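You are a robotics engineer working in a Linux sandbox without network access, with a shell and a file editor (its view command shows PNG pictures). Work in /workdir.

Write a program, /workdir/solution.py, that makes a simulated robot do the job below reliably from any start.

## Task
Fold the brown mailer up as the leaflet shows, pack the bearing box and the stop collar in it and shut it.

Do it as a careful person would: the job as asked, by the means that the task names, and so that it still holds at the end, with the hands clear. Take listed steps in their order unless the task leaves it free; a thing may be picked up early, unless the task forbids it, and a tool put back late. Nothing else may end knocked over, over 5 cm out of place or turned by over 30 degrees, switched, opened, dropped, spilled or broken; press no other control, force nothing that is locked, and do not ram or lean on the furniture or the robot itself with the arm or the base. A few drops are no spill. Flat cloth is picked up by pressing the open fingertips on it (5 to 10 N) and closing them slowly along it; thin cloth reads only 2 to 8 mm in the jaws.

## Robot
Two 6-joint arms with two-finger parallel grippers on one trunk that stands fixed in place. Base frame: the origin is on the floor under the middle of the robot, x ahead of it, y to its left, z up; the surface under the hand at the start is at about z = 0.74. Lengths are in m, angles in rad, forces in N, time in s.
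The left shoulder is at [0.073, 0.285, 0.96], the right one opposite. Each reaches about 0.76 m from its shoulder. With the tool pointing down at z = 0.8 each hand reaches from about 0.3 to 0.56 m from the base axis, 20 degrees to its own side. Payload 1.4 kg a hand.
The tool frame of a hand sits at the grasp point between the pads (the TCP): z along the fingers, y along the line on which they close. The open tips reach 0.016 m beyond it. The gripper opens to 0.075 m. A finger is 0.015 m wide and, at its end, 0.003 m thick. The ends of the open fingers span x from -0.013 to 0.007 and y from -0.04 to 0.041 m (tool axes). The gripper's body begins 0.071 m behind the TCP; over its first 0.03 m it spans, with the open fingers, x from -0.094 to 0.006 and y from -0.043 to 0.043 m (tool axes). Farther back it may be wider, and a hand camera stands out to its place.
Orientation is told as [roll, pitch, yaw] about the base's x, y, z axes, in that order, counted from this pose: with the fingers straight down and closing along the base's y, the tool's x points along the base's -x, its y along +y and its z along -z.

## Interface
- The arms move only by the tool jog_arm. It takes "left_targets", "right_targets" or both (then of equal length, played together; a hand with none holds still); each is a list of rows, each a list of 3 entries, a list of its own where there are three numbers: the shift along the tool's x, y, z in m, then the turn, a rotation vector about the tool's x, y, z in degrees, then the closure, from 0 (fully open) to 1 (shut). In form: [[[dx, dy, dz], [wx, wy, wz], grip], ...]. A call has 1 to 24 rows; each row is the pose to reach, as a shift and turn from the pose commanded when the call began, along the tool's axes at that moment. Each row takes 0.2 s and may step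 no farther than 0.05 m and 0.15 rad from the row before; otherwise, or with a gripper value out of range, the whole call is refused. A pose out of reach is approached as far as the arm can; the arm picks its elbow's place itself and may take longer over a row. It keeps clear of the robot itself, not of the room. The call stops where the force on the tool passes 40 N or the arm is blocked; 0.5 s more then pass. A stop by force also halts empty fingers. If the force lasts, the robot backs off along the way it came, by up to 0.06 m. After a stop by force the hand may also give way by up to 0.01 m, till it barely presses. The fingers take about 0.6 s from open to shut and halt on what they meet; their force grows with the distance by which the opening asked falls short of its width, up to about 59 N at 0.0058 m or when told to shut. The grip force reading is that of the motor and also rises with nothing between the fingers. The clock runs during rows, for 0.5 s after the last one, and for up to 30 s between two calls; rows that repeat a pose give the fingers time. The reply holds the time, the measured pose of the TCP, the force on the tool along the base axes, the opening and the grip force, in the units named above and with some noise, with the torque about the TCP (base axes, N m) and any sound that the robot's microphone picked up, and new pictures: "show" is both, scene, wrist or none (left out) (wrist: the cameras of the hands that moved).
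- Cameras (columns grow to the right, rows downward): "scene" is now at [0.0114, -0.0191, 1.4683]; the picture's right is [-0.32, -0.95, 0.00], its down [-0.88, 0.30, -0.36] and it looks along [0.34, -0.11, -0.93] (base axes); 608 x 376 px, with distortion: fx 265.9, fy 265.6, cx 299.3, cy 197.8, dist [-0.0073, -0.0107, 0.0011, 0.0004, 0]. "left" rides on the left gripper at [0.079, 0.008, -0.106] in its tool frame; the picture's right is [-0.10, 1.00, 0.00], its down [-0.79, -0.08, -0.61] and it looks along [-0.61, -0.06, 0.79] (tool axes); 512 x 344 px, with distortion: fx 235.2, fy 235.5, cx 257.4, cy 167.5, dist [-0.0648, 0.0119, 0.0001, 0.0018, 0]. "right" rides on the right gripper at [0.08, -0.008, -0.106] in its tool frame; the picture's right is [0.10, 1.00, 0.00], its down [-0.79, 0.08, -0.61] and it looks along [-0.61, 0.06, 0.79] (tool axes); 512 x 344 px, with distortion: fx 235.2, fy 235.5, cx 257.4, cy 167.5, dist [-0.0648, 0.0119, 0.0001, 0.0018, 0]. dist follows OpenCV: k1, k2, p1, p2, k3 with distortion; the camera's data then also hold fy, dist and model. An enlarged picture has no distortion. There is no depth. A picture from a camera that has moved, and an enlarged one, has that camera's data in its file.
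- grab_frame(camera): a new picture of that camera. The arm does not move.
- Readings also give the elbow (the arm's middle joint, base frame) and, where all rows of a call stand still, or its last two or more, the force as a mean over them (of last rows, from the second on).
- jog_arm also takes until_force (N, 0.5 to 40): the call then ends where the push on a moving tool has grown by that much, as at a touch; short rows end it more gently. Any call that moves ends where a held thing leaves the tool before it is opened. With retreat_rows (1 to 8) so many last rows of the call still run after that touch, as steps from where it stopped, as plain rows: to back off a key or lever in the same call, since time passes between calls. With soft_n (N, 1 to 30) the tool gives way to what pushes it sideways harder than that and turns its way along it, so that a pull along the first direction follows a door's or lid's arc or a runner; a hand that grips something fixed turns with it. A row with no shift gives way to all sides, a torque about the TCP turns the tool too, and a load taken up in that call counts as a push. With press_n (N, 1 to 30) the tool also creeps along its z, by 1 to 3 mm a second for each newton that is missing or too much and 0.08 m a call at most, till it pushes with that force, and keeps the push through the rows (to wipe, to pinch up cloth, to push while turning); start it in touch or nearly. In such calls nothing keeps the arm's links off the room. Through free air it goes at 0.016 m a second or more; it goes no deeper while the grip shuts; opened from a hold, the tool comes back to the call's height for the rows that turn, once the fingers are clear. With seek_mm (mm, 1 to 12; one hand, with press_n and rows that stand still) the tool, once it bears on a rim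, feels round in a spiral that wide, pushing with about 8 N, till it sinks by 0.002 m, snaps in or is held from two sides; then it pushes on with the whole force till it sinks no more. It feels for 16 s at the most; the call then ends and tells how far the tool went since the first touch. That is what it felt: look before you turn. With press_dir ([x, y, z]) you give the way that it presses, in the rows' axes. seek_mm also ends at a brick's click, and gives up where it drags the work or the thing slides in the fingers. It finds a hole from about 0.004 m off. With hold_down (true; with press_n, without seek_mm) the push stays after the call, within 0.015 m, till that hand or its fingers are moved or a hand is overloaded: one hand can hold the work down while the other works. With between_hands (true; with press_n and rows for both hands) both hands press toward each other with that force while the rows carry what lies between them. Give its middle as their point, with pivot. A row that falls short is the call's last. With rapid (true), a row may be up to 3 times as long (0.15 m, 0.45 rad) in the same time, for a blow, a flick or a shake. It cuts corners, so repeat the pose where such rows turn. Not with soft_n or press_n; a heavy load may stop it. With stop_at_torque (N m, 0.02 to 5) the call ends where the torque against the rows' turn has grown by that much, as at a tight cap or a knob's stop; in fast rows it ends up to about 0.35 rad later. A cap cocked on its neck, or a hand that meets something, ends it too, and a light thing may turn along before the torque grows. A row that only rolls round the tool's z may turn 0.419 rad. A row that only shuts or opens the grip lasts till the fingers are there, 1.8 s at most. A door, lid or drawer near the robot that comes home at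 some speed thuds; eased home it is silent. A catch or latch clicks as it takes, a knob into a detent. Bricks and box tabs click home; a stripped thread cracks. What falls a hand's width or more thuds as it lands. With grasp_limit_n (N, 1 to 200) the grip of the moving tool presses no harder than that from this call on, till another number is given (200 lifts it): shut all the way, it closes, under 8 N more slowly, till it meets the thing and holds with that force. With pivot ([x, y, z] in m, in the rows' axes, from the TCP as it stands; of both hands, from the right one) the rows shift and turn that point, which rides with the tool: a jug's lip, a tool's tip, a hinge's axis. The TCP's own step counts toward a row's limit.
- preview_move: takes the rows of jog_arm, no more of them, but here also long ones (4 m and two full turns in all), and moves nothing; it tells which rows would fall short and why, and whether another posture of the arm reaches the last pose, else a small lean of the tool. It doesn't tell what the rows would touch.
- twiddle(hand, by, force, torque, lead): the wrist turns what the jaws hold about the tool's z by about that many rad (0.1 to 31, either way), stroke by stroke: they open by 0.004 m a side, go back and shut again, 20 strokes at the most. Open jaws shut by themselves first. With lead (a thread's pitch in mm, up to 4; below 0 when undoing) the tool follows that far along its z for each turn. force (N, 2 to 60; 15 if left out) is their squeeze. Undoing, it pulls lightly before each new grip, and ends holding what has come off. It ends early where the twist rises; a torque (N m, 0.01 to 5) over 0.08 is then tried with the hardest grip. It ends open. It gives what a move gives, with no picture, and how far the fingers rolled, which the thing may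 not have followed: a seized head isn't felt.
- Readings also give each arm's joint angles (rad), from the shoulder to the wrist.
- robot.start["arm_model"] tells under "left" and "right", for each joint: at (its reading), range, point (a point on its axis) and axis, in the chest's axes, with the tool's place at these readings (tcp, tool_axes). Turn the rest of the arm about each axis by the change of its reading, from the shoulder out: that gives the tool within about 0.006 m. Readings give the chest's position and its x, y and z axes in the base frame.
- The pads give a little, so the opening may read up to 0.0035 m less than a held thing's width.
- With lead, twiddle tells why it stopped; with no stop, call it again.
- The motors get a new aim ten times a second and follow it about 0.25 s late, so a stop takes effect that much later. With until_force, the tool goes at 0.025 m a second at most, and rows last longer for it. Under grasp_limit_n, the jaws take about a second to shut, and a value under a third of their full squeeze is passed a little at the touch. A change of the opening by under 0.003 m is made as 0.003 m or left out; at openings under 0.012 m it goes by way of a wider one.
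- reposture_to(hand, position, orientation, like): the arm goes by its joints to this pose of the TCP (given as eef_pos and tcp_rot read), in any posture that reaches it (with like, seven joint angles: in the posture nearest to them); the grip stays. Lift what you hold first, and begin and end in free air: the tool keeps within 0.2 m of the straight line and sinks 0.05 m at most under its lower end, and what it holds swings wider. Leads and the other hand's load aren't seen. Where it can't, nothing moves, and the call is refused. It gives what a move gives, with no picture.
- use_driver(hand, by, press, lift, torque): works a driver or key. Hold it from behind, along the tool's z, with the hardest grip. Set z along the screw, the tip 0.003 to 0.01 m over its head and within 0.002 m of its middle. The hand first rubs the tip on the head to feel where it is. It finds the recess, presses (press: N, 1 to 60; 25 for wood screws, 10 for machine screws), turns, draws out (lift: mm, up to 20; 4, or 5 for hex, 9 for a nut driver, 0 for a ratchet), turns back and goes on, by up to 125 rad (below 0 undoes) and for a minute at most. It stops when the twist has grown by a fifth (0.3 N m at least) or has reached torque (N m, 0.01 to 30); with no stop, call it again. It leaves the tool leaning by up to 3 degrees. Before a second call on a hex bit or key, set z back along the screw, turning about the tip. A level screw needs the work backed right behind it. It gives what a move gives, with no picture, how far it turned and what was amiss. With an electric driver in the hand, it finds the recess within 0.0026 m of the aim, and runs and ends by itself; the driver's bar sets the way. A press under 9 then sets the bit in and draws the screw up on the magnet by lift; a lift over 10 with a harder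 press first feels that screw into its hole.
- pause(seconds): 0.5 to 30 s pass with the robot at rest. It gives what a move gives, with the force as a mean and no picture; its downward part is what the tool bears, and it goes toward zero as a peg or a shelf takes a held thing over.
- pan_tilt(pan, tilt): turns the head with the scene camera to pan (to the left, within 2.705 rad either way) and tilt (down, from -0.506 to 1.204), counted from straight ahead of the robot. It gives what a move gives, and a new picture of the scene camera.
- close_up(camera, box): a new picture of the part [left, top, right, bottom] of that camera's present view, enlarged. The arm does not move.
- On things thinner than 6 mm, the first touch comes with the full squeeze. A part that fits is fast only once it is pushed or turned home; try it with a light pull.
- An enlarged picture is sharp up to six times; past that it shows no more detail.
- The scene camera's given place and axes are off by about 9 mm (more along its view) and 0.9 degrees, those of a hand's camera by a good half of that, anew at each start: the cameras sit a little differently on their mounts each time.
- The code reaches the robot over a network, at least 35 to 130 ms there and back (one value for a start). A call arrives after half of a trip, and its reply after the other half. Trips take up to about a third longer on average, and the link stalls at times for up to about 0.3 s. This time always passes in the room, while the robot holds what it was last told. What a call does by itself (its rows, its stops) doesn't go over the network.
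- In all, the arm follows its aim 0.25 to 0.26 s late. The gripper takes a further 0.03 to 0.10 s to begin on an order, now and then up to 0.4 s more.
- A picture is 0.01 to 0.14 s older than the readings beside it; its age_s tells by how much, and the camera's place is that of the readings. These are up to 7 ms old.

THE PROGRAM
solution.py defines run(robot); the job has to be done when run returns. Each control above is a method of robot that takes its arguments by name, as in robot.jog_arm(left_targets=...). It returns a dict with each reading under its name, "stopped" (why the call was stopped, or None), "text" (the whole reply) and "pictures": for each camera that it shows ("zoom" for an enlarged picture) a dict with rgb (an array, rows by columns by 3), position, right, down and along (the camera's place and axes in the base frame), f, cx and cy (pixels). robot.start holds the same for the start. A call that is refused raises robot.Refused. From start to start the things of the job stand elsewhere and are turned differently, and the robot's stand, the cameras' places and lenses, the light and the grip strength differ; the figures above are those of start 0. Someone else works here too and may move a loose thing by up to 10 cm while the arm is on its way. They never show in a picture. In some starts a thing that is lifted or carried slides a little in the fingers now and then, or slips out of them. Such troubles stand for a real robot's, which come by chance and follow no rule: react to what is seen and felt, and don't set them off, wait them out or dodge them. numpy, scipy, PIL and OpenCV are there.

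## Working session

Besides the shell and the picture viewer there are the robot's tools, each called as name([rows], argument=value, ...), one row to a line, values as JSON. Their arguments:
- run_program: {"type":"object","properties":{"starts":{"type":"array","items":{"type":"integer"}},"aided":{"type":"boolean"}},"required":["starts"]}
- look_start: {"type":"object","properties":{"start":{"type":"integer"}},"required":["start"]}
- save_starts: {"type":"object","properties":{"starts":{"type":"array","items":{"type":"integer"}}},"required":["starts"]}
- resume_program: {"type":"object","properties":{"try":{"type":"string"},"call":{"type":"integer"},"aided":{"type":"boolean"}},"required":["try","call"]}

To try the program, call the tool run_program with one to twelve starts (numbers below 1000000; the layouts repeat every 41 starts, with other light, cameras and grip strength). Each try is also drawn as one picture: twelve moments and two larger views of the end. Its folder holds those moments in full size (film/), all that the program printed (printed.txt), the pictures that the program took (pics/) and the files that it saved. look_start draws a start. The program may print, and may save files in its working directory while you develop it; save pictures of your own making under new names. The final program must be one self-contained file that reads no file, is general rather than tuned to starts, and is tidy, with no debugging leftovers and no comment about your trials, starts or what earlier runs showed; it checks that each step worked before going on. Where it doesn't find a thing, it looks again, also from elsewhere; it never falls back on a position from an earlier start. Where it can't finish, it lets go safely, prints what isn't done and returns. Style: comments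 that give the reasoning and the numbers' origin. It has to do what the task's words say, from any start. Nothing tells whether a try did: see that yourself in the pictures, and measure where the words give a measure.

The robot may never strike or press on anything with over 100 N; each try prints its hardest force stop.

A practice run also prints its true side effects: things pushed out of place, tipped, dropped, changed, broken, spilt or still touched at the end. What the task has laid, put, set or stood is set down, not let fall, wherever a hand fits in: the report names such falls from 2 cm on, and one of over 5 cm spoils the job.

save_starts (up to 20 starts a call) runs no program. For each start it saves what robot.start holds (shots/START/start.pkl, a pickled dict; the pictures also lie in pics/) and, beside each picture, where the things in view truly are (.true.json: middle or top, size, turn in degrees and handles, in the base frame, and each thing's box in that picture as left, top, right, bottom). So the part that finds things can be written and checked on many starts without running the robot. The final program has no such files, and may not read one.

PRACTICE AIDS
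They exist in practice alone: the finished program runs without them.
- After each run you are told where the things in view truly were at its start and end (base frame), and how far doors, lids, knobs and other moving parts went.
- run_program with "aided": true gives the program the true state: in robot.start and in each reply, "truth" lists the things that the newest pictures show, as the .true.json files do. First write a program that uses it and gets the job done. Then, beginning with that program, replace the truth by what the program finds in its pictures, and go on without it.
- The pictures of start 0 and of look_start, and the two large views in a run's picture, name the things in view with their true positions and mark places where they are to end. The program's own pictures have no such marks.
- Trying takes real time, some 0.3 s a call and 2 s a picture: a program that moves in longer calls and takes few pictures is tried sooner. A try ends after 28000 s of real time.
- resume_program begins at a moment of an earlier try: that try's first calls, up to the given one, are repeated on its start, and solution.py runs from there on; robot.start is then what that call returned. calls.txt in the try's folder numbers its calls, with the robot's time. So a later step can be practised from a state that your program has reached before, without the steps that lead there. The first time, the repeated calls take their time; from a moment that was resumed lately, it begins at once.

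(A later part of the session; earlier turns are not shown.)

```bash
cd /workdir; ls; wc -l src/*.py; cat solution.py
```

```text
__pycache__
benches.pkl
chk.py
dry.py
ex.py
kin.py
lg
lib.py
maps.py
model.py
mont.py
offc.py
p1.py
p2.py
p3.py
p4.py
p5.py
p6.py
pics
plan.py
q1.py
q2.py
q3.py
q4.py
r2
replay.py
rr
runs
shots
sm
solution.py
src
start0
states.py
surv
t1.py
t_cal.py
t_cal2.py
t_cal3.py
t_col.py
t_find.py
t_fing.py
t_item.py
t_or.py
v
vv
   114 src/a_geom.py
   137 src/b_arm.py
    90 src/c_mailer.py
   244 src/d_vision.py
    13 src/dev.py
   136 src/e_bench.py
   128 src/e_calib.py
   288 src/f_rig.py
   229 src/g_job.py
   282 src/h_fold.py
   129 src/i_shut.py
   214 src/j_move.py
   149 src/k_goods.py
   185 src/l_run.py
  2338 total
import sys; sys.path.insert(0,'/workdir/src')
from l_run import *
def run(robot):
    j=Foreman(robot)
    try:
        j.prepare(); j.work(); log('FINISHED')
    except Exception:
        import traceback; log(traceback.format_exc()[-700:])
    finally:
        robot.pan_tilt(pan=2.5,tilt=-0.5)
```

```bash
cd /workdir; cat src/l_run.py src/k_goods.py src/dev.py
```

```text
from k_goods import *  #DEV


# ---------------------------------------------------------------- the whole job

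def steps_for(worker):
    """The leaflet's steps in order; the goods go in before the first wing is folded."""
    other = OTHER[worker]
    return [('lift_back', worker), ('lift_front', worker), ('fold_back', worker), ('fold_front', worker),
            ('ear_in', worker, 'back'), ('ear_in', other, 'back'), ('ear_in', worker, 'front'), ('ear_in', other, 'front'),
            ('stand_walls', other), ('side_wall', other), ('press_home', other), ('side_wall', worker), ('press_home', worker),
            ('fold_wing', other), ('fold_wing', worker), ('shut', worker)]


PACKING = 13


def aims(name, hand, wall=None):
    """The folds that are measured after a step, with the range in which each has to stand."""
    return {'lift_back': {'back': (33, 120)},
            'lift_front': {'front': (22, 120), 'back': (30, 120)},
            'fold_back': {'back': (84, 115), 'lid': (-45, -8), 'front': (15, 120)},
            'fold_front': {'front': (84, 115), 'back': (80, 115), 'lid': (-45, 0)},
            'ear_in': {f'{hand} {wall} ear': (50, 120), 'front': (70, 115), 'back': (70, 115)},
            'stand_walls': {'front': (85, 115), 'back': (85, 115)},
            'press_home': {f'{hand} outer': (84, 96)},
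            'side_wall': {f'{hand} outer': (78, 102), 'lid': (-45, 20)},
            'fold_wing': {f'{hand} wing': (80, 120), 'lid': (-45, 20), 'tuck': (-30, 120)},
            'shut': {'lid': (85, 105)}}[name]


class Foreman(Packer):
    """Plans where each step is done, has it done, and checks it before the next."""

    def plan(self, worker):
        """Goes through the job in thought: (rating, scripts, outlines of the ground that it takes up)."""
        scripts, states = [], [{}]
        for step in steps_for(worker):
            scripts.append(Script(self, step, states[-1]))
            states.append(scripts[-1].angles)
        place, done, rating, ground = self.place, 0, 0, []
        while done < len(scripts):
            goal, room, count = self.choose_place(scripts[done:], place)
            strokes = self.plan_strokes(place, states[done], goal) if 'right outer' not in states[done] else []
            if 'right outer' not in states[done]:
                rating -= max(remoteness(strokes[-1][0][-1] if strokes else place, goal) - 10, 0)
            log('plan', worker, scripts[done].step, goal, round(room), count, len(strokes))
            for path, grips in strokes:
                for frame, spot in zip(on_table(path), path):
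                    ground += low_card(spot, states[done])
                    ground += [apply(frame, block((-25, 25), (-25, 25), (0,))[[0, 1, 3, 2]] + (*grip[:2], 0)) for grip in grips.values()]
            for script in scripts[done:done + count]:
                if script.step[0] not in ('fold_wing', 'shut'):
                    ground += script.low_parts(goal)
            rating += min(room, 15) - 20 - 3 * max(-room, 0)
            place, done = goal, done + count
        return rating, scripts, ground

    def retreat(self):
        """Opens the jaws a little and draws each hand back along its fingers, then rests."""
        rig = self.rig
        rig.gripping.clear()
        for hand in sorted(set(SIDE) - rig.resting, key=lambda hand: -rig.point(hand)[2]):
            here = Way.of(rig.tool(hand), min(rig.width(hand) + 16 * (rig.width(hand) > 1), OPENING))
            back = here.but(here.point - 70 * here.pose[:3, 2])
            with suppress(Missed):
                rig.go({hand: [here] * 3 + [back, back.raised(max(TABLE + 130 - back.point[2], 0))]}, step=25, grasp_limit_n=200)
        for hand in 2 * tuple(SIDE):
            if hand not in rig.resting:
                with suppress(Missed):
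                    self.rest(hand)

    def attempt(self, action, *arguments):
        """Does something; if a move is stopped, gets clear so that the state can be looked at."""
        try:
            action(*arguments)
            self.rest()
            return True
        except Missed as trouble:
            log('MISSED', action.__name__, trouble)
            self.retreat()
            return False

    def clear_ground(self, ground):
        """Parks the goods where neither blank nor hands will touch them."""
        grid = self.rig.bench.grid
        distance = grid.distance(grid.fill(ground))
        for item in self.items:
            for tries in range(6):
                if grid.lookup(distance, item.place) > 45 and self.stowing(item)[1] > 5:
                    break
                spot = self.free_spot(item, lambda points: grid.lookup(distance, points))
                log('park', item.name, item.place, spot, grid.lookup(distance, spot))
                if np.linalg.norm(spot - item.place[:2]) < 20:
                    break
                if not self.attempt(self.park, item, spot):
                    self.find(item)
            else:
                raise Failed(f'the {item.name} could not be moved out of the way')

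    def make_room(self, scripts, wanted=ROOMY - 6):
        """Moves the mailer unless the next step has room where it is."""
        goal = None
        for _ in range(10):
            room = scripts[0].room(self.rig, self.place[None])[0]
            if room > wanted and (goal is None or remoteness(self.place, goal) < 25):
                break
            if goal is None:
                goal, best, _ = self.choose_place(scripts, self.place)
            log('make room', round(room), goal, round(best))
            if room > best - 6 and remoteness(self.place, goal) < 25:
                break
            if any(self.angles.get(f'{hand} outer', 0) > 45 for hand in SIDE):
                self.attempt(self.drag, goal)
            elif stroke := self.plan_stroke(self.place, self.angles, goal, [item.place for item in self.items]):
                self.attempt(self.slide, *stroke)
            else:
                break
            self.locate()
        log('room', scripts[0].step, round(room))
        if room < -12:
            raise Failed('there is no room on the bench for the next fold')

    def fold(self, scripts):
        """Has the next step done, up to three times, until the folds stand as they should."""
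        name, *arguments = scripts[0].step
        ranges = aims(name, *arguments)
        for tries in range(3):
            if tries:
                self.make_room(scripts[:1], 26)
            else:
                self.make_room(scripts)
            self.save(f'before {name}')  #DEV
            before = self.place
            self.attempt(getattr(self, name), *arguments)
            self.locate(*ranges)
            # A front ear stands against card in the picture. One that jams shoves the mailer along instead.
            jammed = name == 'ear_in' and remoteness(self.place, before) > 16 and tries < 2
            if not jammed and all(low <= self.angles[fold] <= high for fold, (low, high) in ranges.items()):
                log('DONE', scripts[0].step, {k: round(self.angles[k]) for k in ranges}, self.true())
                return
            log('NOT DONE', scripts[0].step, {k: round(self.angles[k]) for k in ranges}, self.true())
            for hand in SIDE:       # a side wall that has not caught unrolls as it falls back
                if (outer := self.angles.get(f'{hand} outer', 0)) < 75:
                    self.angles[f'{hand} top'], self.angles[f'{hand} inner'] = (47, 65) if outer > 30 else (0, 0)
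        raise Failed(f'the step {name} did not succeed')

    def pack(self, item, scripts):
        grid = self.rig.bench.grid
        for _ in range(8):
            ground = grid.distance(grid.fill(footprint(self.place, {})))
            if self.stowing(item)[1] > -5:
                self.make_room(scripts)
                self.attempt(self.stow, item)
            elif max(self.access(item).values()) > -8:
                self.attempt(self.park, item, self.free_spot(item, lambda points: grid.lookup(ground, points) - 30))
            else:
                self.attempt(self.drag, self.place + (*(50 * unit((self.place - item.place)[:2])), 0))
            self.locate()
            if self.packed(item):
                return
            self.find(item)
            self.rest()
        raise Failed(f'the {item.name} could not be packed')

    def prepare(self):
        self.survey()
        for item in self.items:
            if not self.see(item, self.rig.overview):
                self.find(item)
        self.rest()
        self.map_reach()
        _, self.scripts, ground = max((self.plan(worker) for worker in ('right', 'left')), key=lambda plan: plan[0])
        self.clear_ground(ground)
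        self.locate()

    def work(self, first=0):
        for k in range(first, len(self.scripts)):
            self.k = k  #DEV
            if k == PACKING:
                self.make_room(self.scripts[k:])
                self.save('before pack')  #DEV
                for item in self.items:
                    self.pack(item, self.scripts[k:])
            self.fold(self.scripts[k:])
from j_move import *  #DEV


# ---------------------------------------------------------------- handling the goods

def holding(spot, roll, pitch, floor=0):
    """Level jaws round a thing at spot, the hand pitched toward its camera, the tips 4 mm off the floor."""
    lean = (pitch * sin(roll), -pitch * cos(roll), roll)
    way = Way.at((*spot[:2], AHEAD), (0, 0, floor + 4 + 6 * abs(sin(pitch))), lean, OPENING)
    return way.but(way.point - 8 * way.pose[:3, 2] / way.pose[2, 2] * (1, 1, 0))    # the pads bear 8 mm up


class Packer(Mover):
    """Moves the goods out of the way, and later into the tray."""

    def grasp(self, hand, spot, rolls, pitch):
        """The best way to hold a thing at spot with one of these rolls: (merit, roll)."""
        card = np.vstack([apply(on_table(self.place) @ T, FACES[name]) for name, T in panel_poses(self.angles).items()])
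        card = np.vstack([card[card[:, 2] > TABLE + 10], (0, 0, 0)])

        def merit(roll):
            ways = [holding(spot, roll, pitch).raised(height) for height in (0, 30, 60)]
            passing = [self.resting(hand).toward(ways[-1], share) for share in (0.4, 0.6, 0.8)]
            points = np.vstack([apply(inverse(way.pose), card) for way in ways + passing])
            gap = min(box_gap(points, solid).min() for solid in hand_solids(OPENING))
            return min(self.rig.room_along(hand, ways), gap - 12, 40) - 0.2 * abs(pitch) - 0.05 * abs(roll)
        return max((merit(roll), roll) for roll in wrap(rolls))

    def access(self, item):
        """The merit of taking the item where it lies, for each hand and pitch."""
        return {(hand, pitch): self.grasp(hand, item.place, item.rolls(), pitch)[0]
                for hand in SIDE for pitch in (0, 20, -20, 35, -35)}

    def pick(self, item, hand, pitch):
        """Takes the item after a close look from above it; tells whether it is in the jaws."""
        rig, aimed = self.rig, item.place
        merit, roll = self.grasp(hand, aimed, item.rolls(), pitch)
        log('grasp', item.name, hand, aimed, roll, pitch, round(merit), rig.truth.get(item.name, {}).get('centre'))
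        rig.go({hand: holding(aimed, roll, pitch).raised(60)}, settle=1)
        if not self.see(item, rig.hand_picture(hand), aimed):
            self.rest(hand)
            self.find(item)
            self.rest()
            return False
        change = item.place - aimed
        skew = 0 if item.round else (change[2] + 45) % 90 - 45
        if np.linalg.norm(change[:2]) > 15 or abs(skew) > 8:
            return False
        way = holding(item.place, roll + skew, pitch)
        rig.go({hand: [way.raised(30), way]}, step=15, settle=1)
        self.st('down', hand)
        rig.gripping.add(hand)
        rig.go({hand: way}, settle=4, grasp_limit_n=item.squeeze)
        self.st('grip', hand)
        if not self.holds(item, hand):
            self.release(hand, OPENING, way.raised(60))
        return hand in rig.gripping

    def holds(self, item, hand):
        """The pads give, so the opening reads up to 3.5 mm less than the item's width."""
        return abs(self.rig.width(hand) - item.width + 1.5) < 4

    def release(self, hand, width, away):
        rig = self.rig
        rig.gripping.discard(hand)
        rig.go({hand: [rig.here(hand).but(width=width)] * 3 + [away.but(width=width)]}, step=20, grasp_limit_n=200)

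    def set_down(self, item, hand, goal):
        self.rig.go({hand: goal.raised(12)}, step=15)
        self.st('carried', hand)
        if not self.holds(item, hand):
            raise Missed(f'the {item.name} has slipped out')
        self.rig.go({hand: goal.raised(-4)}, step=6, settle=1)
        self.st('set', hand)

    def free_spot(self, item, busy):
        """The nearest spot off the busy ground that is well on the bench, in plain view and in easy reach."""
        bench, points = self.rig.bench, self.spots.points
        stretch = np.hypot(points[:, 0] - 60, abs(points[:, 1]) - 300)
        wants = [busy(points) - 60, bench.margin(points) - 70, points[:, 0] - 300, 500 - stretch,
                 bench.leaflet_gap(np.column_stack([points, np.full(len(points), TABLE)])) - 100]
        wants += [np.linalg.norm(points - other.place[:2], axis=1) - 150 for other in self.items if other is not item]
        return points[np.argmax(np.minimum(wants, 0).sum(0) - 0.1 * np.linalg.norm(points - item.place[:2], axis=1))]

    def carrying_height(self, item, spot):
        """Just clear of the bench, where a slip does no harm, unless the other item lies in the way."""
        line = np.linspace(item.place[:2], spot[:2], 30)
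        gap = min(np.linalg.norm(line - other.place[:2], axis=1).min() for other in self.items if other is not item)
        return 14 if gap > 90 else 36

    def park(self, item, spot):
        rig, rolls = self.rig, np.arange(-90, 91, 30)
        choices, at_item = zip(*self.access(item).items())
        # A spot beyond the reach of the hand that gets at the item takes a stop between the arms.
        for spot in (spot, vec(self.place[0], 0)):
            merits = np.minimum(at_item, [self.grasp(hand, spot, rolls, pitch)[0] for hand, pitch in choices])
            if merits.max() > min(0, max(at_item) - 5):
                break
        if merits.max() < -10:
            raise Failed(f'no hand can get at the {item.name}')
        hand, pitch = choices[merits.argmax()]
        if self.pick(item, hand, pitch):
            goal = holding(spot, self.grasp(hand, spot, rolls, pitch)[1], pitch)
            height = self.carrying_height(item, spot)
            rig.go({hand: [rig.way[hand].raised(height), goal.raised(height)]}, step=20)
            self.set_down(item, hand, goal)
            self.release(hand, OPENING, goal.raised(60))
            item.place = vec(*spot, 0)
            if not self.see(item, rig.hand_picture(hand), spot):
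                self.rest(hand)
                self.find(item)
        self.rest(hand)

    def stowing(self, item):
        """The hand that will pack the item, its merit at the item, and the way that sets it in the tray."""
        aside, roll, pitch = item.berth
        merit, hand = max((self.grasp(hand, item.place, item.rolls(), pitch)[0], hand) for hand in SIDE)
        berth = vec(-SIDE[hand] * aside, 0, 0)
        # If the other item has come to lie in that half of the tray, this one is set on top of it.
        floor = CARD + sum(other.height for other in self.items
                           if other.inside is not None and np.linalg.norm(other.inside - berth[:2]) < 49)
        return hand, merit, holding(apply(on_table(self.place), berth), self.place[2] - AHEAD - SIDE[hand] * roll, pitch, floor)

    def stow(self, item):
        rig, (hand, _, goal) = self.rig, self.stowing(item)
        if self.pick(item, hand, item.berth[2]):
            way = rig.way[hand]
            over = goal.but(goal.point + 90 * (UP + 0.4 * (goal.pose[:3, 2] / goal.pose[2, 2] - UP)))
            # It stays low, where a slip does no harm, until it is beside the tray and clear of the wings.
            x, y, z = apply(inverse(on_table(self.place)), way.point)
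            beside = (np.clip(x, -250, 250), np.clip(y, -200, -15), z) if abs(x) > 200 else (x, y, z)
            near = goal.but(apply(on_table(self.place), beside)) if abs(x) > 200 else way
            height = self.carrying_height(item, near.point)
            rig.go({hand: [way.raised(height), near.raised(height), near.toward(goal, 0.25 * (abs(x) > 200)).raised(90), over]}, step=30, settle=1)
            self.st('over', hand)
            self.set_down(item, hand, goal)
            self.release(hand, item.width + 7, over)
        self.rest(hand)

    def packed(self, item):
        """Looks into the tray for the item."""
        picture = self.rig.close_up(apply(on_table(self.place), block((-110, 110), (-70, 70), (0, WALL))))
        spot = item.place if self.see(item, picture, self.place, CARD) else item.spot(picture, self.rig.bench, self.place)
        if spot is not None:
            x, y, _ = apply(inverse(on_table(self.place)), (*spot[:2], 0))
            log('packed?', item.name, round(x), round(y), self.rig.truth.get(item.name, {}).get('centre'))
            if abs(x) < 75 and abs(y) < 50:
                item.place, item.inside = vec(*spot[:2], 0), vec(x, y)
        return item.inside is not None
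import numpy as np
np.set_printoptions(precision=2,suppress=True,linewidth=200,legacy='1.25')
_f=None; ECHO=False
def log(*a):
    global _f
    if ECHO: print(*a); return
    if _f is None: _f=open('log.txt','a')
    print(*a,file=_f,flush=True)
import faulthandler
def watchdog(seconds):
    """kills a development run that hangs"""
    faulthandler.dump_traceback_later(seconds,exit=True)
watchdog(2700)
```

run_program(starts=[0,1,3,4,5,6,7,8,9,14], aided=true)

```text
start 0: the program ran to its end; ended at 737 s after 392 calls; force stops 0; side effects: none; picture: runs/083_start0/film.png
truly, at the start (base frame, m): brown mailer middle [0.36, -0.095, 0.741], turned -21.0 degrees; bearing box middle [0.224, 0.201, 0.749], turned -160.0 degrees; brown mailer inside top [0.361, -0.091, 0.743], turned -21.0 degrees; stop collar middle [0.279, -0.403, 0.748], turned -154.0 degrees; brown mailer left back ear middle [0.283, 0.027, 0.741], turned to 0.0 degrees (shut 90.0, open 0.0); brown mailer front wall middle [0.329, -0.177, 0.741], turned to 0.0 degrees (shut 90.0, open 0.0); brown mailer left outer wall middle [0.243, -0.051, 0.741], turned to -0.0 degrees (shut 90.0, open 0.0); brown mailer left wall top middle [0.21, -0.039, 0.741], turned to -0.0 degrees (shut 90.0, open 0.0); brown mailer left lid wing middle [0.323, 0.106, 0.741], turned to 0.0 degrees (shut 90.0, open 0.0); brown mailer left inner wall middle [0.178, -0.027, 0.741], turned to 0.0 degrees (shut 90.0, open 0.0); brown mailer back wall middle [0.391, -0.012, 0.741], turned to -0.0 degrees (shut 90.0, open 0.0); brown mailer right front ear middle [0.437, -0.217, 0.741], turned to -0.0 degrees (shut 90.0, open 0.0); brown mailer left front ear middle [0.222, -0.136, 0.741], turned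 to -0.0 degrees (shut 90.0, open 0.0); brown mailer lid middle [0.421, 0.068, 0.741], turned to -0.0 degrees (shut 90.0, open 0.0); brown mailer right outer wall middle [0.477, -0.139, 0.741], turned to -0.0 degrees (shut 90.0, open 0.0); brown mailer right wall top middle [0.509, -0.151, 0.741], turned to 0.0 degrees (shut 90.0, open 0.0)
truly, at the end (base frame, m): brown mailer middle [0.476, -0.021, 0.741], turned -88.0 degrees; bearing box middle [0.303, 0.318, 0.749], turned -150.0 degrees; brown mailer inside top [0.48, -0.021, 0.743], turned -88.0 degrees; stop collar middle [0.279, -0.403, 0.748], turned -154.0 degrees; brown mailer left wall top middle [0.471, 0.11, 0.794], turned to 48.4 degrees (shut 90.0, open 0.0); brown mailer left inner wall middle [0.472, 0.08, 0.805], turned to 66.8 degrees (shut 90.0, open 0.0); brown mailer right inner wall middle [0.483, -0.215, 0.742], turned to 0.4 degrees (shut 90.0, open 0.0); brown mailer left outer wall middle [0.471, 0.092, 0.766], turned to 51.7 degrees (shut 90.0, open 0.0); brown mailer left front ear middle [0.441, 0.068, 0.771], turned to 89.4 degrees (shut 90.0, open 0.0); brown mailer right wall top middle [0.482, -0.181, 0.742], turned to -0.4 degrees (shut 90.0, open 0.0); brown mailer left lid wing middle [0.55, 0.087, 0.855], turned to 0.0 degrees (shut 90.0, open 0.0); brown mailer right front ear middle [0.448, -0.115, 0.771], turned to 83.1 degrees (shut 90.0, open 0.0); brown mailer right lid wing middle [0.552, -0.123, 0.857], turned to 16.9 degrees (shut 90.0, open 0.0); brown mailer right outer wall middle [0.48, -0.146, 0.742], turned to 0.0 degrees (shut 90.0, open 0.0); brown mailer left back ear middle [0.503, 0.071, 0.771], turned to 87.6 degrees (shut 90.0, open 0.0); brown mailer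 right back ear middle [0.51, -0.113, 0.771], turned to 83.0 degrees (shut 90.0, open 0.0)
truly, parts that move: brown mailer left back ear turns from 90 (shut) to 0 (open) degrees: 0 at the start, -78.8 to 165.8 on the way, 87.6 at the end; brown mailer front wall turns from 90 (shut) to 0 (open) degrees: 0 at the start, 0 to 161.2 on the way, 91 at the end; brown mailer left outer wall turns from 90 (shut) to 0 (open) degrees: -0 at the start, -1.2 to 90.4 on the way, 51.7 at the end; brown mailer left wall top turns from 90 (shut) to 0 (open) degrees: -0 at the start, -1 to 87.6 on the way, 48.4 at the end; brown mailer left lid wing turns from 90 (shut) to 0 (open) degrees: 0 at the start, 0 to 0 on the way, 0 at the end; brown mailer left inner wall turns from 90 (shut) to 0 (open) degrees: 0 at the start, 0 to 112 on the way, 66.8 at the end; brown mailer back wall turns from 90 (shut) to 0 (open) degrees: -0 at the start, -0.1 to 162.6 on the way, 91.2 at the end; brown mailer right front ear turns from 90 (shut) to 0 (open) degrees: -0 at the start, -71.4 to 163.2 on the way, 83.1 at the end

start 1: the program ran to its end; ended at 924 s after 500 calls; force stops 0; side effects: none; picture: runs/083_start1/film.png
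truly, at the start (base frame, m): brown mailer middle [0.28, -0.018, 0.741], turned -105.0 degrees; bearing box middle [0.327, 0.3, 0.749], turned 162.0 degrees; brown mailer inside top [0.284, -0.019, 0.743], turned -105.0 degrees; stop collar middle [0.461, -0.359, 0.748], turned 2.0 degrees; brown mailer left wall top middle [0.322, 0.137, 0.741], turned to 0.0 degrees (shut 90.0, open 0.0); brown mailer left outer wall middle [0.313, 0.103, 0.741], turned to -0.0 degrees (shut 90.0, open 0.0); brown mailer left inner wall middle [0.331, 0.17, 0.741], turned to 0.0 degrees (shut 90.0, open 0.0); brown mailer left front ear middle [0.227, 0.116, 0.741], turned to -0.0 degrees (shut 90.0, open 0.0); brown mailer left back ear middle [0.394, 0.07, 0.741], turned to 0.0 degrees (shut 90.0, open 0.0); brown mailer front wall middle [0.195, 0.005, 0.741], turned to 0.0 degrees (shut 90.0, open 0.0); brown mailer back wall middle [0.365, -0.041, 0.741], turned to -0.0 degrees (shut 90.0, open 0.0); brown mailer left lid wing middle [0.476, 0.038, 0.741], turned to 0.0 degrees (shut 90.0, open 0.0); brown mailer lid middle [0.448, -0.064, 0.741], turned to -0.0 degrees (shut 90.0, open 0.0); brown mailer right outer wall middle [0.247, -0.138, 0.741], turned to -0.0 degrees (shut 90.0, open 0.0); brown mailer right front ear middle [0.166, -0.106, 0.741], turned to -0.0 degrees (shut 90.0, open 0.0); brown mailer right back ear middle [0.333, -0.151, 0.741], turned to 0.0 degrees (shut 90.0, open 0.0)
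truly, at the end (base frame, m): brown mailer middle [0.381, -0.025, 0.741], turned -91.0 degrees; bearing box middle [0.389, -0.003, 0.752], turned 88.0 degrees; brown mailer right wall top middle [0.38, -0.115, 0.805], turned to 86.8 degrees (shut 90.0, open 0.0); brown mailer left wall top middle [0.382, 0.065, 0.805], turned to 86.9 degrees (shut 90.0, open 0.0); brown mailer right outer wall middle [0.38, -0.118, 0.773], turned to 89.6 degrees (shut 90.0, open 0.0); brown mailer right front ear middle [0.348, -0.115, 0.772], turned to 89.5 degrees (shut 90.0, open 0.0); brown mailer left outer wall middle [0.382, 0.069, 0.773], turned to 89.6 degrees (shut 90.0, open 0.0); brown mailer left front ear middle [0.35, 0.065, 0.772], turned to 89.5 degrees (shut 90.0, open 0.0); brown mailer right inner wall middle [0.38, -0.111, 0.774], turned to 92.6 degrees (shut 90.0, open 0.0); brown mailer right lid wing middle [0.381, -0.107, 0.779], turned to 90.4 degrees (shut 90.0, open 0.0); brown mailer left inner wall middle [0.382, 0.061, 0.774], turned to 92.4 degrees (shut 90.0, open 0.0); brown mailer left lid wing middle [0.383, 0.057, 0.779], turned to 91.0 degrees (shut 90.0, open 0.0); brown mailer lid middle [0.381, -0.025, 0.802], turned to 91.2 degrees (shut 90.0, open 0.0); brown mailer front wall middle [0.324, -0.024, 0.773], turned to 89.2 degrees (shut 90.0, open 0.0); brown mailer tuck flap middle [0.327, -0.024, 0.772], turned to 88.4 degrees (shut 90.0, open 0.0); brown mailer back wall middle [0.437, -0.025, 0.773], turned to 91.2 degrees (shut 90.0, open 0.0)
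truly, parts that move: brown mailer left wall top turns from 90 (shut) to 0 (open) degrees: 0 at the start, -0.5 to 98 on the way, 86.9 at the end; brown mailer left outer wall turns from 90 (shut) to 0 (open) degrees: -0 at the start, -1.7 to 90.4 on the way, 89.6 at the end; brown mailer left inner wall turns from 90 (shut) to 0 (open) degrees: 0 at the start, 0 to 110 on the way, 92.4 at the end; brown mailer left front ear turns from 90 (shut) to 0 (open) degrees: -0 at the start, -71.4 to 164.4 on the way, 89.5 at the end; brown mailer left back ear turns from 90 (shut) to 0 (open) degrees: 0 at the start, -78.1 to 163.3 on the way, 89.5 at the end; brown mailer front wall turns from 90 (shut) to 0 (open) degrees: 0 at the start, 0 to 159.9 on the way, 89.2 at the end; brown mailer back wall turns from 90 (shut) to 0 (open) degrees: -0 at the start, -0 to 162.2 on the way, 91.2 at the end; brown mailer left lid wing turns from 90 (shut) to 0 (open) degrees: 0 at the start, 0 to 170.2 on the way, 91 at the end

start 3: the program ran to its end; ended at 718 s after 388 calls; force stops 0; side effects: none; picture: runs/083_start3/film.png
truly, at the start (base frame, m): brown mailer middle [0.406, 0.012, 0.741], turned -102.0 degrees; bearing box middle [0.53, 0.283, 0.749], turned -60.0 degrees; brown mailer inside top [0.41, 0.011, 0.743], turned -102.0 degrees; stop collar middle [0.351, -0.25, 0.748], turned -42.0 degrees; brown mailer right front ear middle [0.298, -0.082, 0.741], turned to -0.0 degrees (shut 90.0, open 0.0); brown mailer left front ear middle [0.345, 0.143, 0.741], turned to -0.0 degrees (shut 90.0, open 0.0); brown mailer right wall top middle [0.373, -0.144, 0.741], turned to 0.0 degrees (shut 90.0, open 0.0); brown mailer right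 outer wall middle [0.38, -0.11, 0.741], turned to -0.0 degrees (shut 90.0, open 0.0); brown mailer front wall middle [0.32, 0.03, 0.741], turned to 0.0 degrees (shut 90.0, open 0.0); brown mailer right inner wall middle [0.366, -0.178, 0.741], turned to 0.0 degrees (shut 90.0, open 0.0); brown mailer left outer wall middle [0.432, 0.135, 0.741], turned to -0.0 degrees (shut 90.0, open 0.0); brown mailer left wall top middle [0.439, 0.169, 0.741], turned to 0.0 degrees (shut 90.0, open 0.0); brown mailer right back ear middle [0.467, -0.118, 0.741], turned to 0.0 degrees (shut 90.0, open 0.0); brown mailer left inner wall middle [0.446, 0.202, 0.741], turned to 0.0 degrees (shut 90.0, open 0.0); brown mailer left back ear middle [0.515, 0.107, 0.741], turned to 0.0 degrees (shut 90.0, open 0.0); brown mailer back wall middle [0.492, -0.006, 0.741], turned to -0.0 degrees (shut 90.0, open 0.0)
truly, at the end (base frame, m): brown mailer middle [0.457, 0.03, 0.741], turned -95.0 degrees; bearing box middle [0.552, 0.28, 0.749], turned -90.0 degrees; brown mailer inside top [0.461, 0.03, 0.743], turned -95.0 degrees; stop collar middle [0.321, -0.421, 0.748], turned -43.0 degrees; brown mailer right inner wall middle [0.439, -0.163, 0.742], turned to 0.3 degrees (shut 90.0, open 0.0); brown mailer right wall top middle [0.442, -0.129, 0.742], turned to -0.3 degrees (shut 90.0, open 0.0); brown mailer right lid wing middle [0.523, -0.08, 0.857], turned to 18.8 degrees (shut 90.0, open 0.0); brown mailer left wall top middle [0.465, 0.12, 0.805], turned to 87.5 degrees (shut 90.0, open 0.0); brown mailer right front ear middle [0.416, -0.06, 0.772], turned to 80.6 degrees (shut 90.0, open 0.0); brown mailer right outer wall middle [0.445, -0.094, 0.742], turned to 0.0 degrees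 (shut 90.0, open 0.0); brown mailer left outer wall middle [0.465, 0.123, 0.773], turned to 89.6 degrees (shut 90.0, open 0.0); brown mailer left lid wing middle [0.549, 0.127, 0.853], turned to 0.0 degrees (shut 90.0, open 0.0); brown mailer left inner wall middle [0.465, 0.116, 0.774], turned to 91.9 degrees (shut 90.0, open 0.0); brown mailer right back ear middle [0.48, -0.065, 0.772], turned to 84.3 degrees (shut 90.0, open 0.0); brown mailer left back ear middle [0.496, 0.117, 0.772], turned to 89.5 degrees (shut 90.0, open 0.0); brown mailer front wall middle [0.399, 0.036, 0.773], turned to 88.2 degrees (shut 90.0, open 0.0)
truly, parts that move: brown mailer right front ear turns from 90 (shut) to 0 (open) degrees: -0 at the start, -68.8 to 156.6 on the way, 80.6 at the end; brown mailer left front ear turns from 90 (shut) to 0 (open) degrees: -0 at the start, -68.8 to 160.9 on the way, 89.5 at the end; brown mailer right wall top turns from 90 (shut) to 0 (open) degrees: 0 at the start, -0.3 to 0.3 on the way, -0.3 at the end; brown mailer right outer wall turns from 90 (shut) to 0 (open) degrees: -0 at the start, -0.7 to 0.4 on the way, 0 at the end; brown mailer front wall turns from 90 (shut) to 0 (open) degrees: 0 at the start, 0 to 159.3 on the way, 88.2 at the end; brown mailer right inner wall turns from 90 (shut) to 0 (open) degrees: 0 at the start, 0 to 0.3 on the way, 0.3 at the end; brown mailer left outer wall turns from 90 (shut) to 0 (open) degrees: -0 at the start, -1.6 to 90.4 on the way, 89.6 at the end; brown mailer left wall top turns from 90 (shut) to 0 (open) degrees: 0 at the start, -0.5 to 97.8 on the way, 87.5 at the end

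start 4: the program ran to its end; ended at 1004 s after 507 calls; force stops 0; side effects: none; picture: runs/083_start4/film.png
truly, at the start (base frame, m): brown mailer middle [0.382, -0.137, 0.741], turned 38.0 degrees; bearing box middle [0.399, 0.26, 0.749], turned 148.0 degrees; brown mailer inside top [0.38, -0.134, 0.743], turned 38.0 degrees; stop collar middle [0.259, -0.421, 0.748], turned -137.0 degrees; brown mailer lid middle [0.276, 0.001, 0.741], turned to -0.0 degrees (shut 90.0, open 0.0); brown mailer tuck flap middle [0.225, 0.067, 0.741], turned to -0.0 degrees (shut 90.0, open 0.0); brown mailer right lid wing middle [0.359, 0.066, 0.741], turned to 0.0 degrees (shut 90.0, open 0.0); brown mailer back wall middle [0.328, -0.067, 0.741], turned to -0.0 degrees (shut 90.0, open 0.0); brown mailer left lid wing middle [0.192, -0.063, 0.741], turned to 0.0 degrees (shut 90.0, open 0.0); brown mailer left outer wall middle [0.284, -0.213, 0.741], turned to -0.0 degrees (shut 90.0, open 0.0); brown mailer left front ear middle [0.344, -0.276, 0.741], turned to -0.0 degrees (shut 90.0, open 0.0); brown mailer left wall top middle [0.256, -0.234, 0.741], turned to 0.0 degrees (shut 90.0, open 0.0); brown mailer right back ear middle [0.42, 0.002, 0.741], turned to 0.0 degrees (shut 90.0, open 0.0); brown mailer left inner wall middle [0.229, -0.255, 0.741], turned to 0.0 degrees (shut 90.0, open 0.0); brown mailer front wall middle [0.436, -0.206, 0.741], turned to 0.0 degrees (shut 90.0, open 0.0); brown mailer left back ear middle [0.238, -0.138, 0.741], turned to 0.0 degrees (shut 90.0, open 0.0)
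truly, at the end (base frame, m): brown mailer middle [0.375, -0.012, 0.741], turned -89.0 degrees; bearing box middle [0.365, 0.01, 0.752], turned -179.0 degrees; brown mailer left wall top middle [0.374, 0.078, 0.805], turned to 87.9 degrees (shut 90.0, open 0.0); brown mailer right wall top middle [0.376, -0.102, 0.805], turned to 87.4 degrees (shut 90.0, open 0.0); brown mailer left outer wall middle [0.374, 0.082, 0.773], turned to 89.6 degrees (shut 90.0, open 0.0); brown mailer left front ear middle [0.342, 0.078, 0.772], turned to 89.5 degrees (shut 90.0, open 0.0); brown mailer right outer wall middle [0.376, -0.105, 0.773], turned to 89.6 degrees (shut 90.0, open 0.0); brown mailer right front ear middle [0.344, -0.102, 0.772], turned to 89.5 degrees (shut 90.0, open 0.0); brown mailer left inner wall middle [0.374, 0.075, 0.774], turned to 91.4 degrees (shut 90.0, open 0.0); brown mailer left lid wing middle [0.375, 0.07, 0.779], turned to 91.1 degrees (shut 90.0, open 0.0); brown mailer right inner wall middle [0.376, -0.098, 0.774], turned to 92.0 degrees (shut 90.0, open 0.0); brown mailer right lid wing middle [0.377, -0.094, 0.779], turned to 90.2 degrees (shut 90.0, open 0.0); brown mailer lid middle [0.375, -0.012, 0.802], turned to 91.2 degrees (shut 90.0, open 0.0); brown mailer front wall middle [0.318, -0.012, 0.773], turned to 89.2 degrees (shut 90.0, open 0.0); brown mailer tuck flap middle [0.321, -0.012, 0.772], turned to 88.4 degrees (shut 90.0, open 0.0); brown mailer back wall middle [0.431, -0.011, 0.773], turned to 91.2 degrees (shut 90.0, open 0.0)
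truly, parts that move: brown mailer lid turns from 90 (shut) to 0 (open) degrees: -0 at the start, -62.2 to 91.2 on the way, 91.2 at the end; brown mailer tuck flap turns from 90 (shut) to 0 (open) degrees: -0 at the start, -9.8 to 111.9 on the way, 88.4 at the end; brown mailer right lid wing turns from 90 (shut) to 0 (open) degrees: 0 at the start, 0 to 169.6 on the way, 90.2 at the end; brown mailer back wall turns from 90 (shut) to 0 (open) degrees: -0 at the start, -0 to 162.4 on the way, 91.2 at the end; brown mailer left lid wing turns from 90 (shut) to 0 (open) degrees: 0 at the start, 0 to 170.5 on the way, 91.1 at the end; brown mailer left outer wall turns from 90 (shut) to 0 (open) degrees: -0 at the start, -2.5 to 90.4 on the way, 89.6 at the end; brown mailer left front ear turns from 90 (shut) to 0 (open) degrees: -0 at the start, -68.7 to 157.8 on the way, 89.5 at the end; brown mailer left wall top turns from 90 (shut) to 0 (open) degrees: 0 at the start, -0.5 to 97.8 on the way, 87.9 at the end

start 5: the program ran to its end; ended at 1054 s after 564 calls; force stops 0; side effects: none; picture: runs/083_start5/film.png
truly, at the start (base frame, m): brown mailer middle [0.248, 0.018, 0.741], turned -114.0 degrees; bearing box middle [0.2, 0.354, 0.749], turned -53.0 degrees; brown mailer inside top [0.252, 0.016, 0.743], turned -114.0 degrees; stop collar middle [0.353, -0.4, 0.748], turned 164.0 degrees; brown mailer left outer wall middle [0.3, 0.132, 0.741], turned to -0.0 degrees (shut 90.0, open 0.0); brown mailer left wall top middle [0.314, 0.164, 0.741], turned to 0.0 degrees (shut 90.0, open 0.0); brown mailer left back ear middle [0.374, 0.087, 0.741], turned to 0.0 degrees (shut 90.0, open 0.0); brown mailer left inner wall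 middle [0.328, 0.195, 0.741], turned to 0.0 degrees (shut 90.0, open 0.0); brown mailer left front ear middle [0.217, 0.159, 0.741], turned to -0.0 degrees (shut 90.0, open 0.0); brown mailer back wall middle [0.328, -0.019, 0.741], turned to -0.0 degrees (shut 90.0, open 0.0); brown mailer left lid wing middle [0.451, 0.041, 0.741], turned to 0.0 degrees (shut 90.0, open 0.0); brown mailer front wall middle [0.168, 0.054, 0.741], turned to 0.0 degrees (shut 90.0, open 0.0); brown mailer lid middle [0.407, -0.054, 0.741], turned to -0.0 degrees (shut 90.0, open 0.0); brown mailer right back ear middle [0.279, -0.123, 0.741], turned to 0.0 degrees (shut 90.0, open 0.0); brown mailer right outer wall middle [0.196, -0.096, 0.741], turned to -0.0 degrees (shut 90.0, open 0.0); brown mailer tuck flap middle [0.482, -0.089, 0.741], turned to -0.0 degrees (shut 90.0, open 0.0)
truly, at the end (base frame, m): brown mailer middle [0.362, -0.013, 0.741], turned -87.0 degrees; bearing box middle [0.355, 0.009, 0.752], turned -177.0 degrees; brown mailer left wall top middle [0.357, 0.077, 0.805], turned to 87.0 degrees (shut 90.0, open 0.0); brown mailer right wall top middle [0.366, -0.103, 0.805], turned to 88.6 degrees (shut 90.0, open 0.0); brown mailer left outer wall middle [0.357, 0.081, 0.773], turned to 89.6 degrees (shut 90.0, open 0.0); brown mailer right outer wall middle [0.367, -0.106, 0.773], turned to 89.6 degrees (shut 90.0, open 0.0); brown mailer right front ear middle [0.335, -0.105, 0.772], turned to 89.5 degrees (shut 90.0, open 0.0); brown mailer left front ear middle [0.325, 0.075, 0.772], turned to 89.5 degrees (shut 90.0, open 0.0); brown mailer left inner wall middle [0.357, 0.073, 0.774], turned to 92.4 degrees (shut 90.0, open 0.0); brown mailer left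 lid wing middle [0.358, 0.069, 0.779], turned to 90.6 degrees (shut 90.0, open 0.0); brown mailer right inner wall middle [0.366, -0.099, 0.774], turned to 90.7 degrees (shut 90.0, open 0.0); brown mailer right lid wing middle [0.367, -0.094, 0.779], turned to 90.6 degrees (shut 90.0, open 0.0); brown mailer lid middle [0.362, -0.013, 0.802], turned to 91.2 degrees (shut 90.0, open 0.0); brown mailer front wall middle [0.305, -0.016, 0.773], turned to 89.2 degrees (shut 90.0, open 0.0); brown mailer tuck flap middle [0.308, -0.016, 0.772], turned to 88.4 degrees (shut 90.0, open 0.0); brown mailer back wall middle [0.417, -0.01, 0.773], turned to 91.2 degrees (shut 90.0, open 0.0)
truly, parts that move: brown mailer left outer wall turns from 90 (shut) to 0 (open) degrees: -0 at the start, -1.7 to 90.4 on the way, 89.6 at the end; brown mailer left wall top turns from 90 (shut) to 0 (open) degrees: 0 at the start, -0.5 to 97.8 on the way, 87 at the end; brown mailer left back ear turns from 90 (shut) to 0 (open) degrees: 0 at the start, -77 to 169.8 on the way, 89.5 at the end; brown mailer left inner wall turns from 90 (shut) to 0 (open) degrees: 0 at the start, -0.3 to 110.1 on the way, 92.4 at the end; brown mailer left front ear turns from 90 (shut) to 0 (open) degrees: -0 at the start, -74.6 to 161.6 on the way, 89.5 at the end; brown mailer back wall turns from 90 (shut) to 0 (open) degrees: -0 at the start, -0 to 161.9 on the way, 91.2 at the end; brown mailer left lid wing turns from 90 (shut) to 0 (open) degrees: 0 at the start, 0 to 170.3 on the way, 90.6 at the end; brown mailer front wall turns from 90 (shut) to 0 (open) degrees: 0 at the start, 0 to 161.7 on the way, 89.2 at the end

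start 6: the program ran to its end; ended at 1020 s after 558 calls; force stops 0; side effects: none; picture: runs/083_start6/film.png
truly, at the start (base frame, m): brown mailer middle [0.464, -0.056, 0.741], turned -77.0 degrees; bearing box middle [0.56, 0.208, 0.749], turned 81.0 degrees; brown mailer inside top [0.468, -0.055, 0.743], turned -77.0 degrees; stop collar middle [0.616, -0.388, 0.748], turned -83.0 degrees; brown mailer front wall middle [0.379, -0.077, 0.741], turned to 0.0 degrees (shut 90.0, open 0.0); brown mailer right front ear middle [0.406, -0.188, 0.741], turned to -0.0 degrees (shut 90.0, open 0.0); brown mailer right outer wall middle [0.493, -0.178, 0.741], turned to -0.0 degrees (shut 90.0, open 0.0); brown mailer left front ear middle [0.353, 0.036, 0.741], turned to -0.0 degrees (shut 90.0, open 0.0); brown mailer right wall top middle [0.501, -0.212, 0.741], turned to 0.0 degrees (shut 90.0, open 0.0); brown mailer right inner wall middle [0.509, -0.245, 0.741], turned to 0.0 degrees (shut 90.0, open 0.0); brown mailer left outer wall middle [0.435, 0.065, 0.741], turned to -0.0 degrees (shut 90.0, open 0.0); brown mailer left inner wall middle [0.419, 0.133, 0.741], turned to 0.0 degrees (shut 90.0, open 0.0); brown mailer right back ear middle [0.575, -0.148, 0.741], turned to 0.0 degrees (shut 90.0, open 0.0); brown mailer back wall middle [0.55, -0.036, 0.741], turned to -0.0 degrees (shut 90.0, open 0.0); brown mailer left wall top middle [0.427, 0.099, 0.741], turned to 0.0 degrees (shut 90.0, open 0.0); brown mailer left back ear middle [0.522, 0.076, 0.741], turned to 0.0 degrees (shut 90.0, open 0.0)
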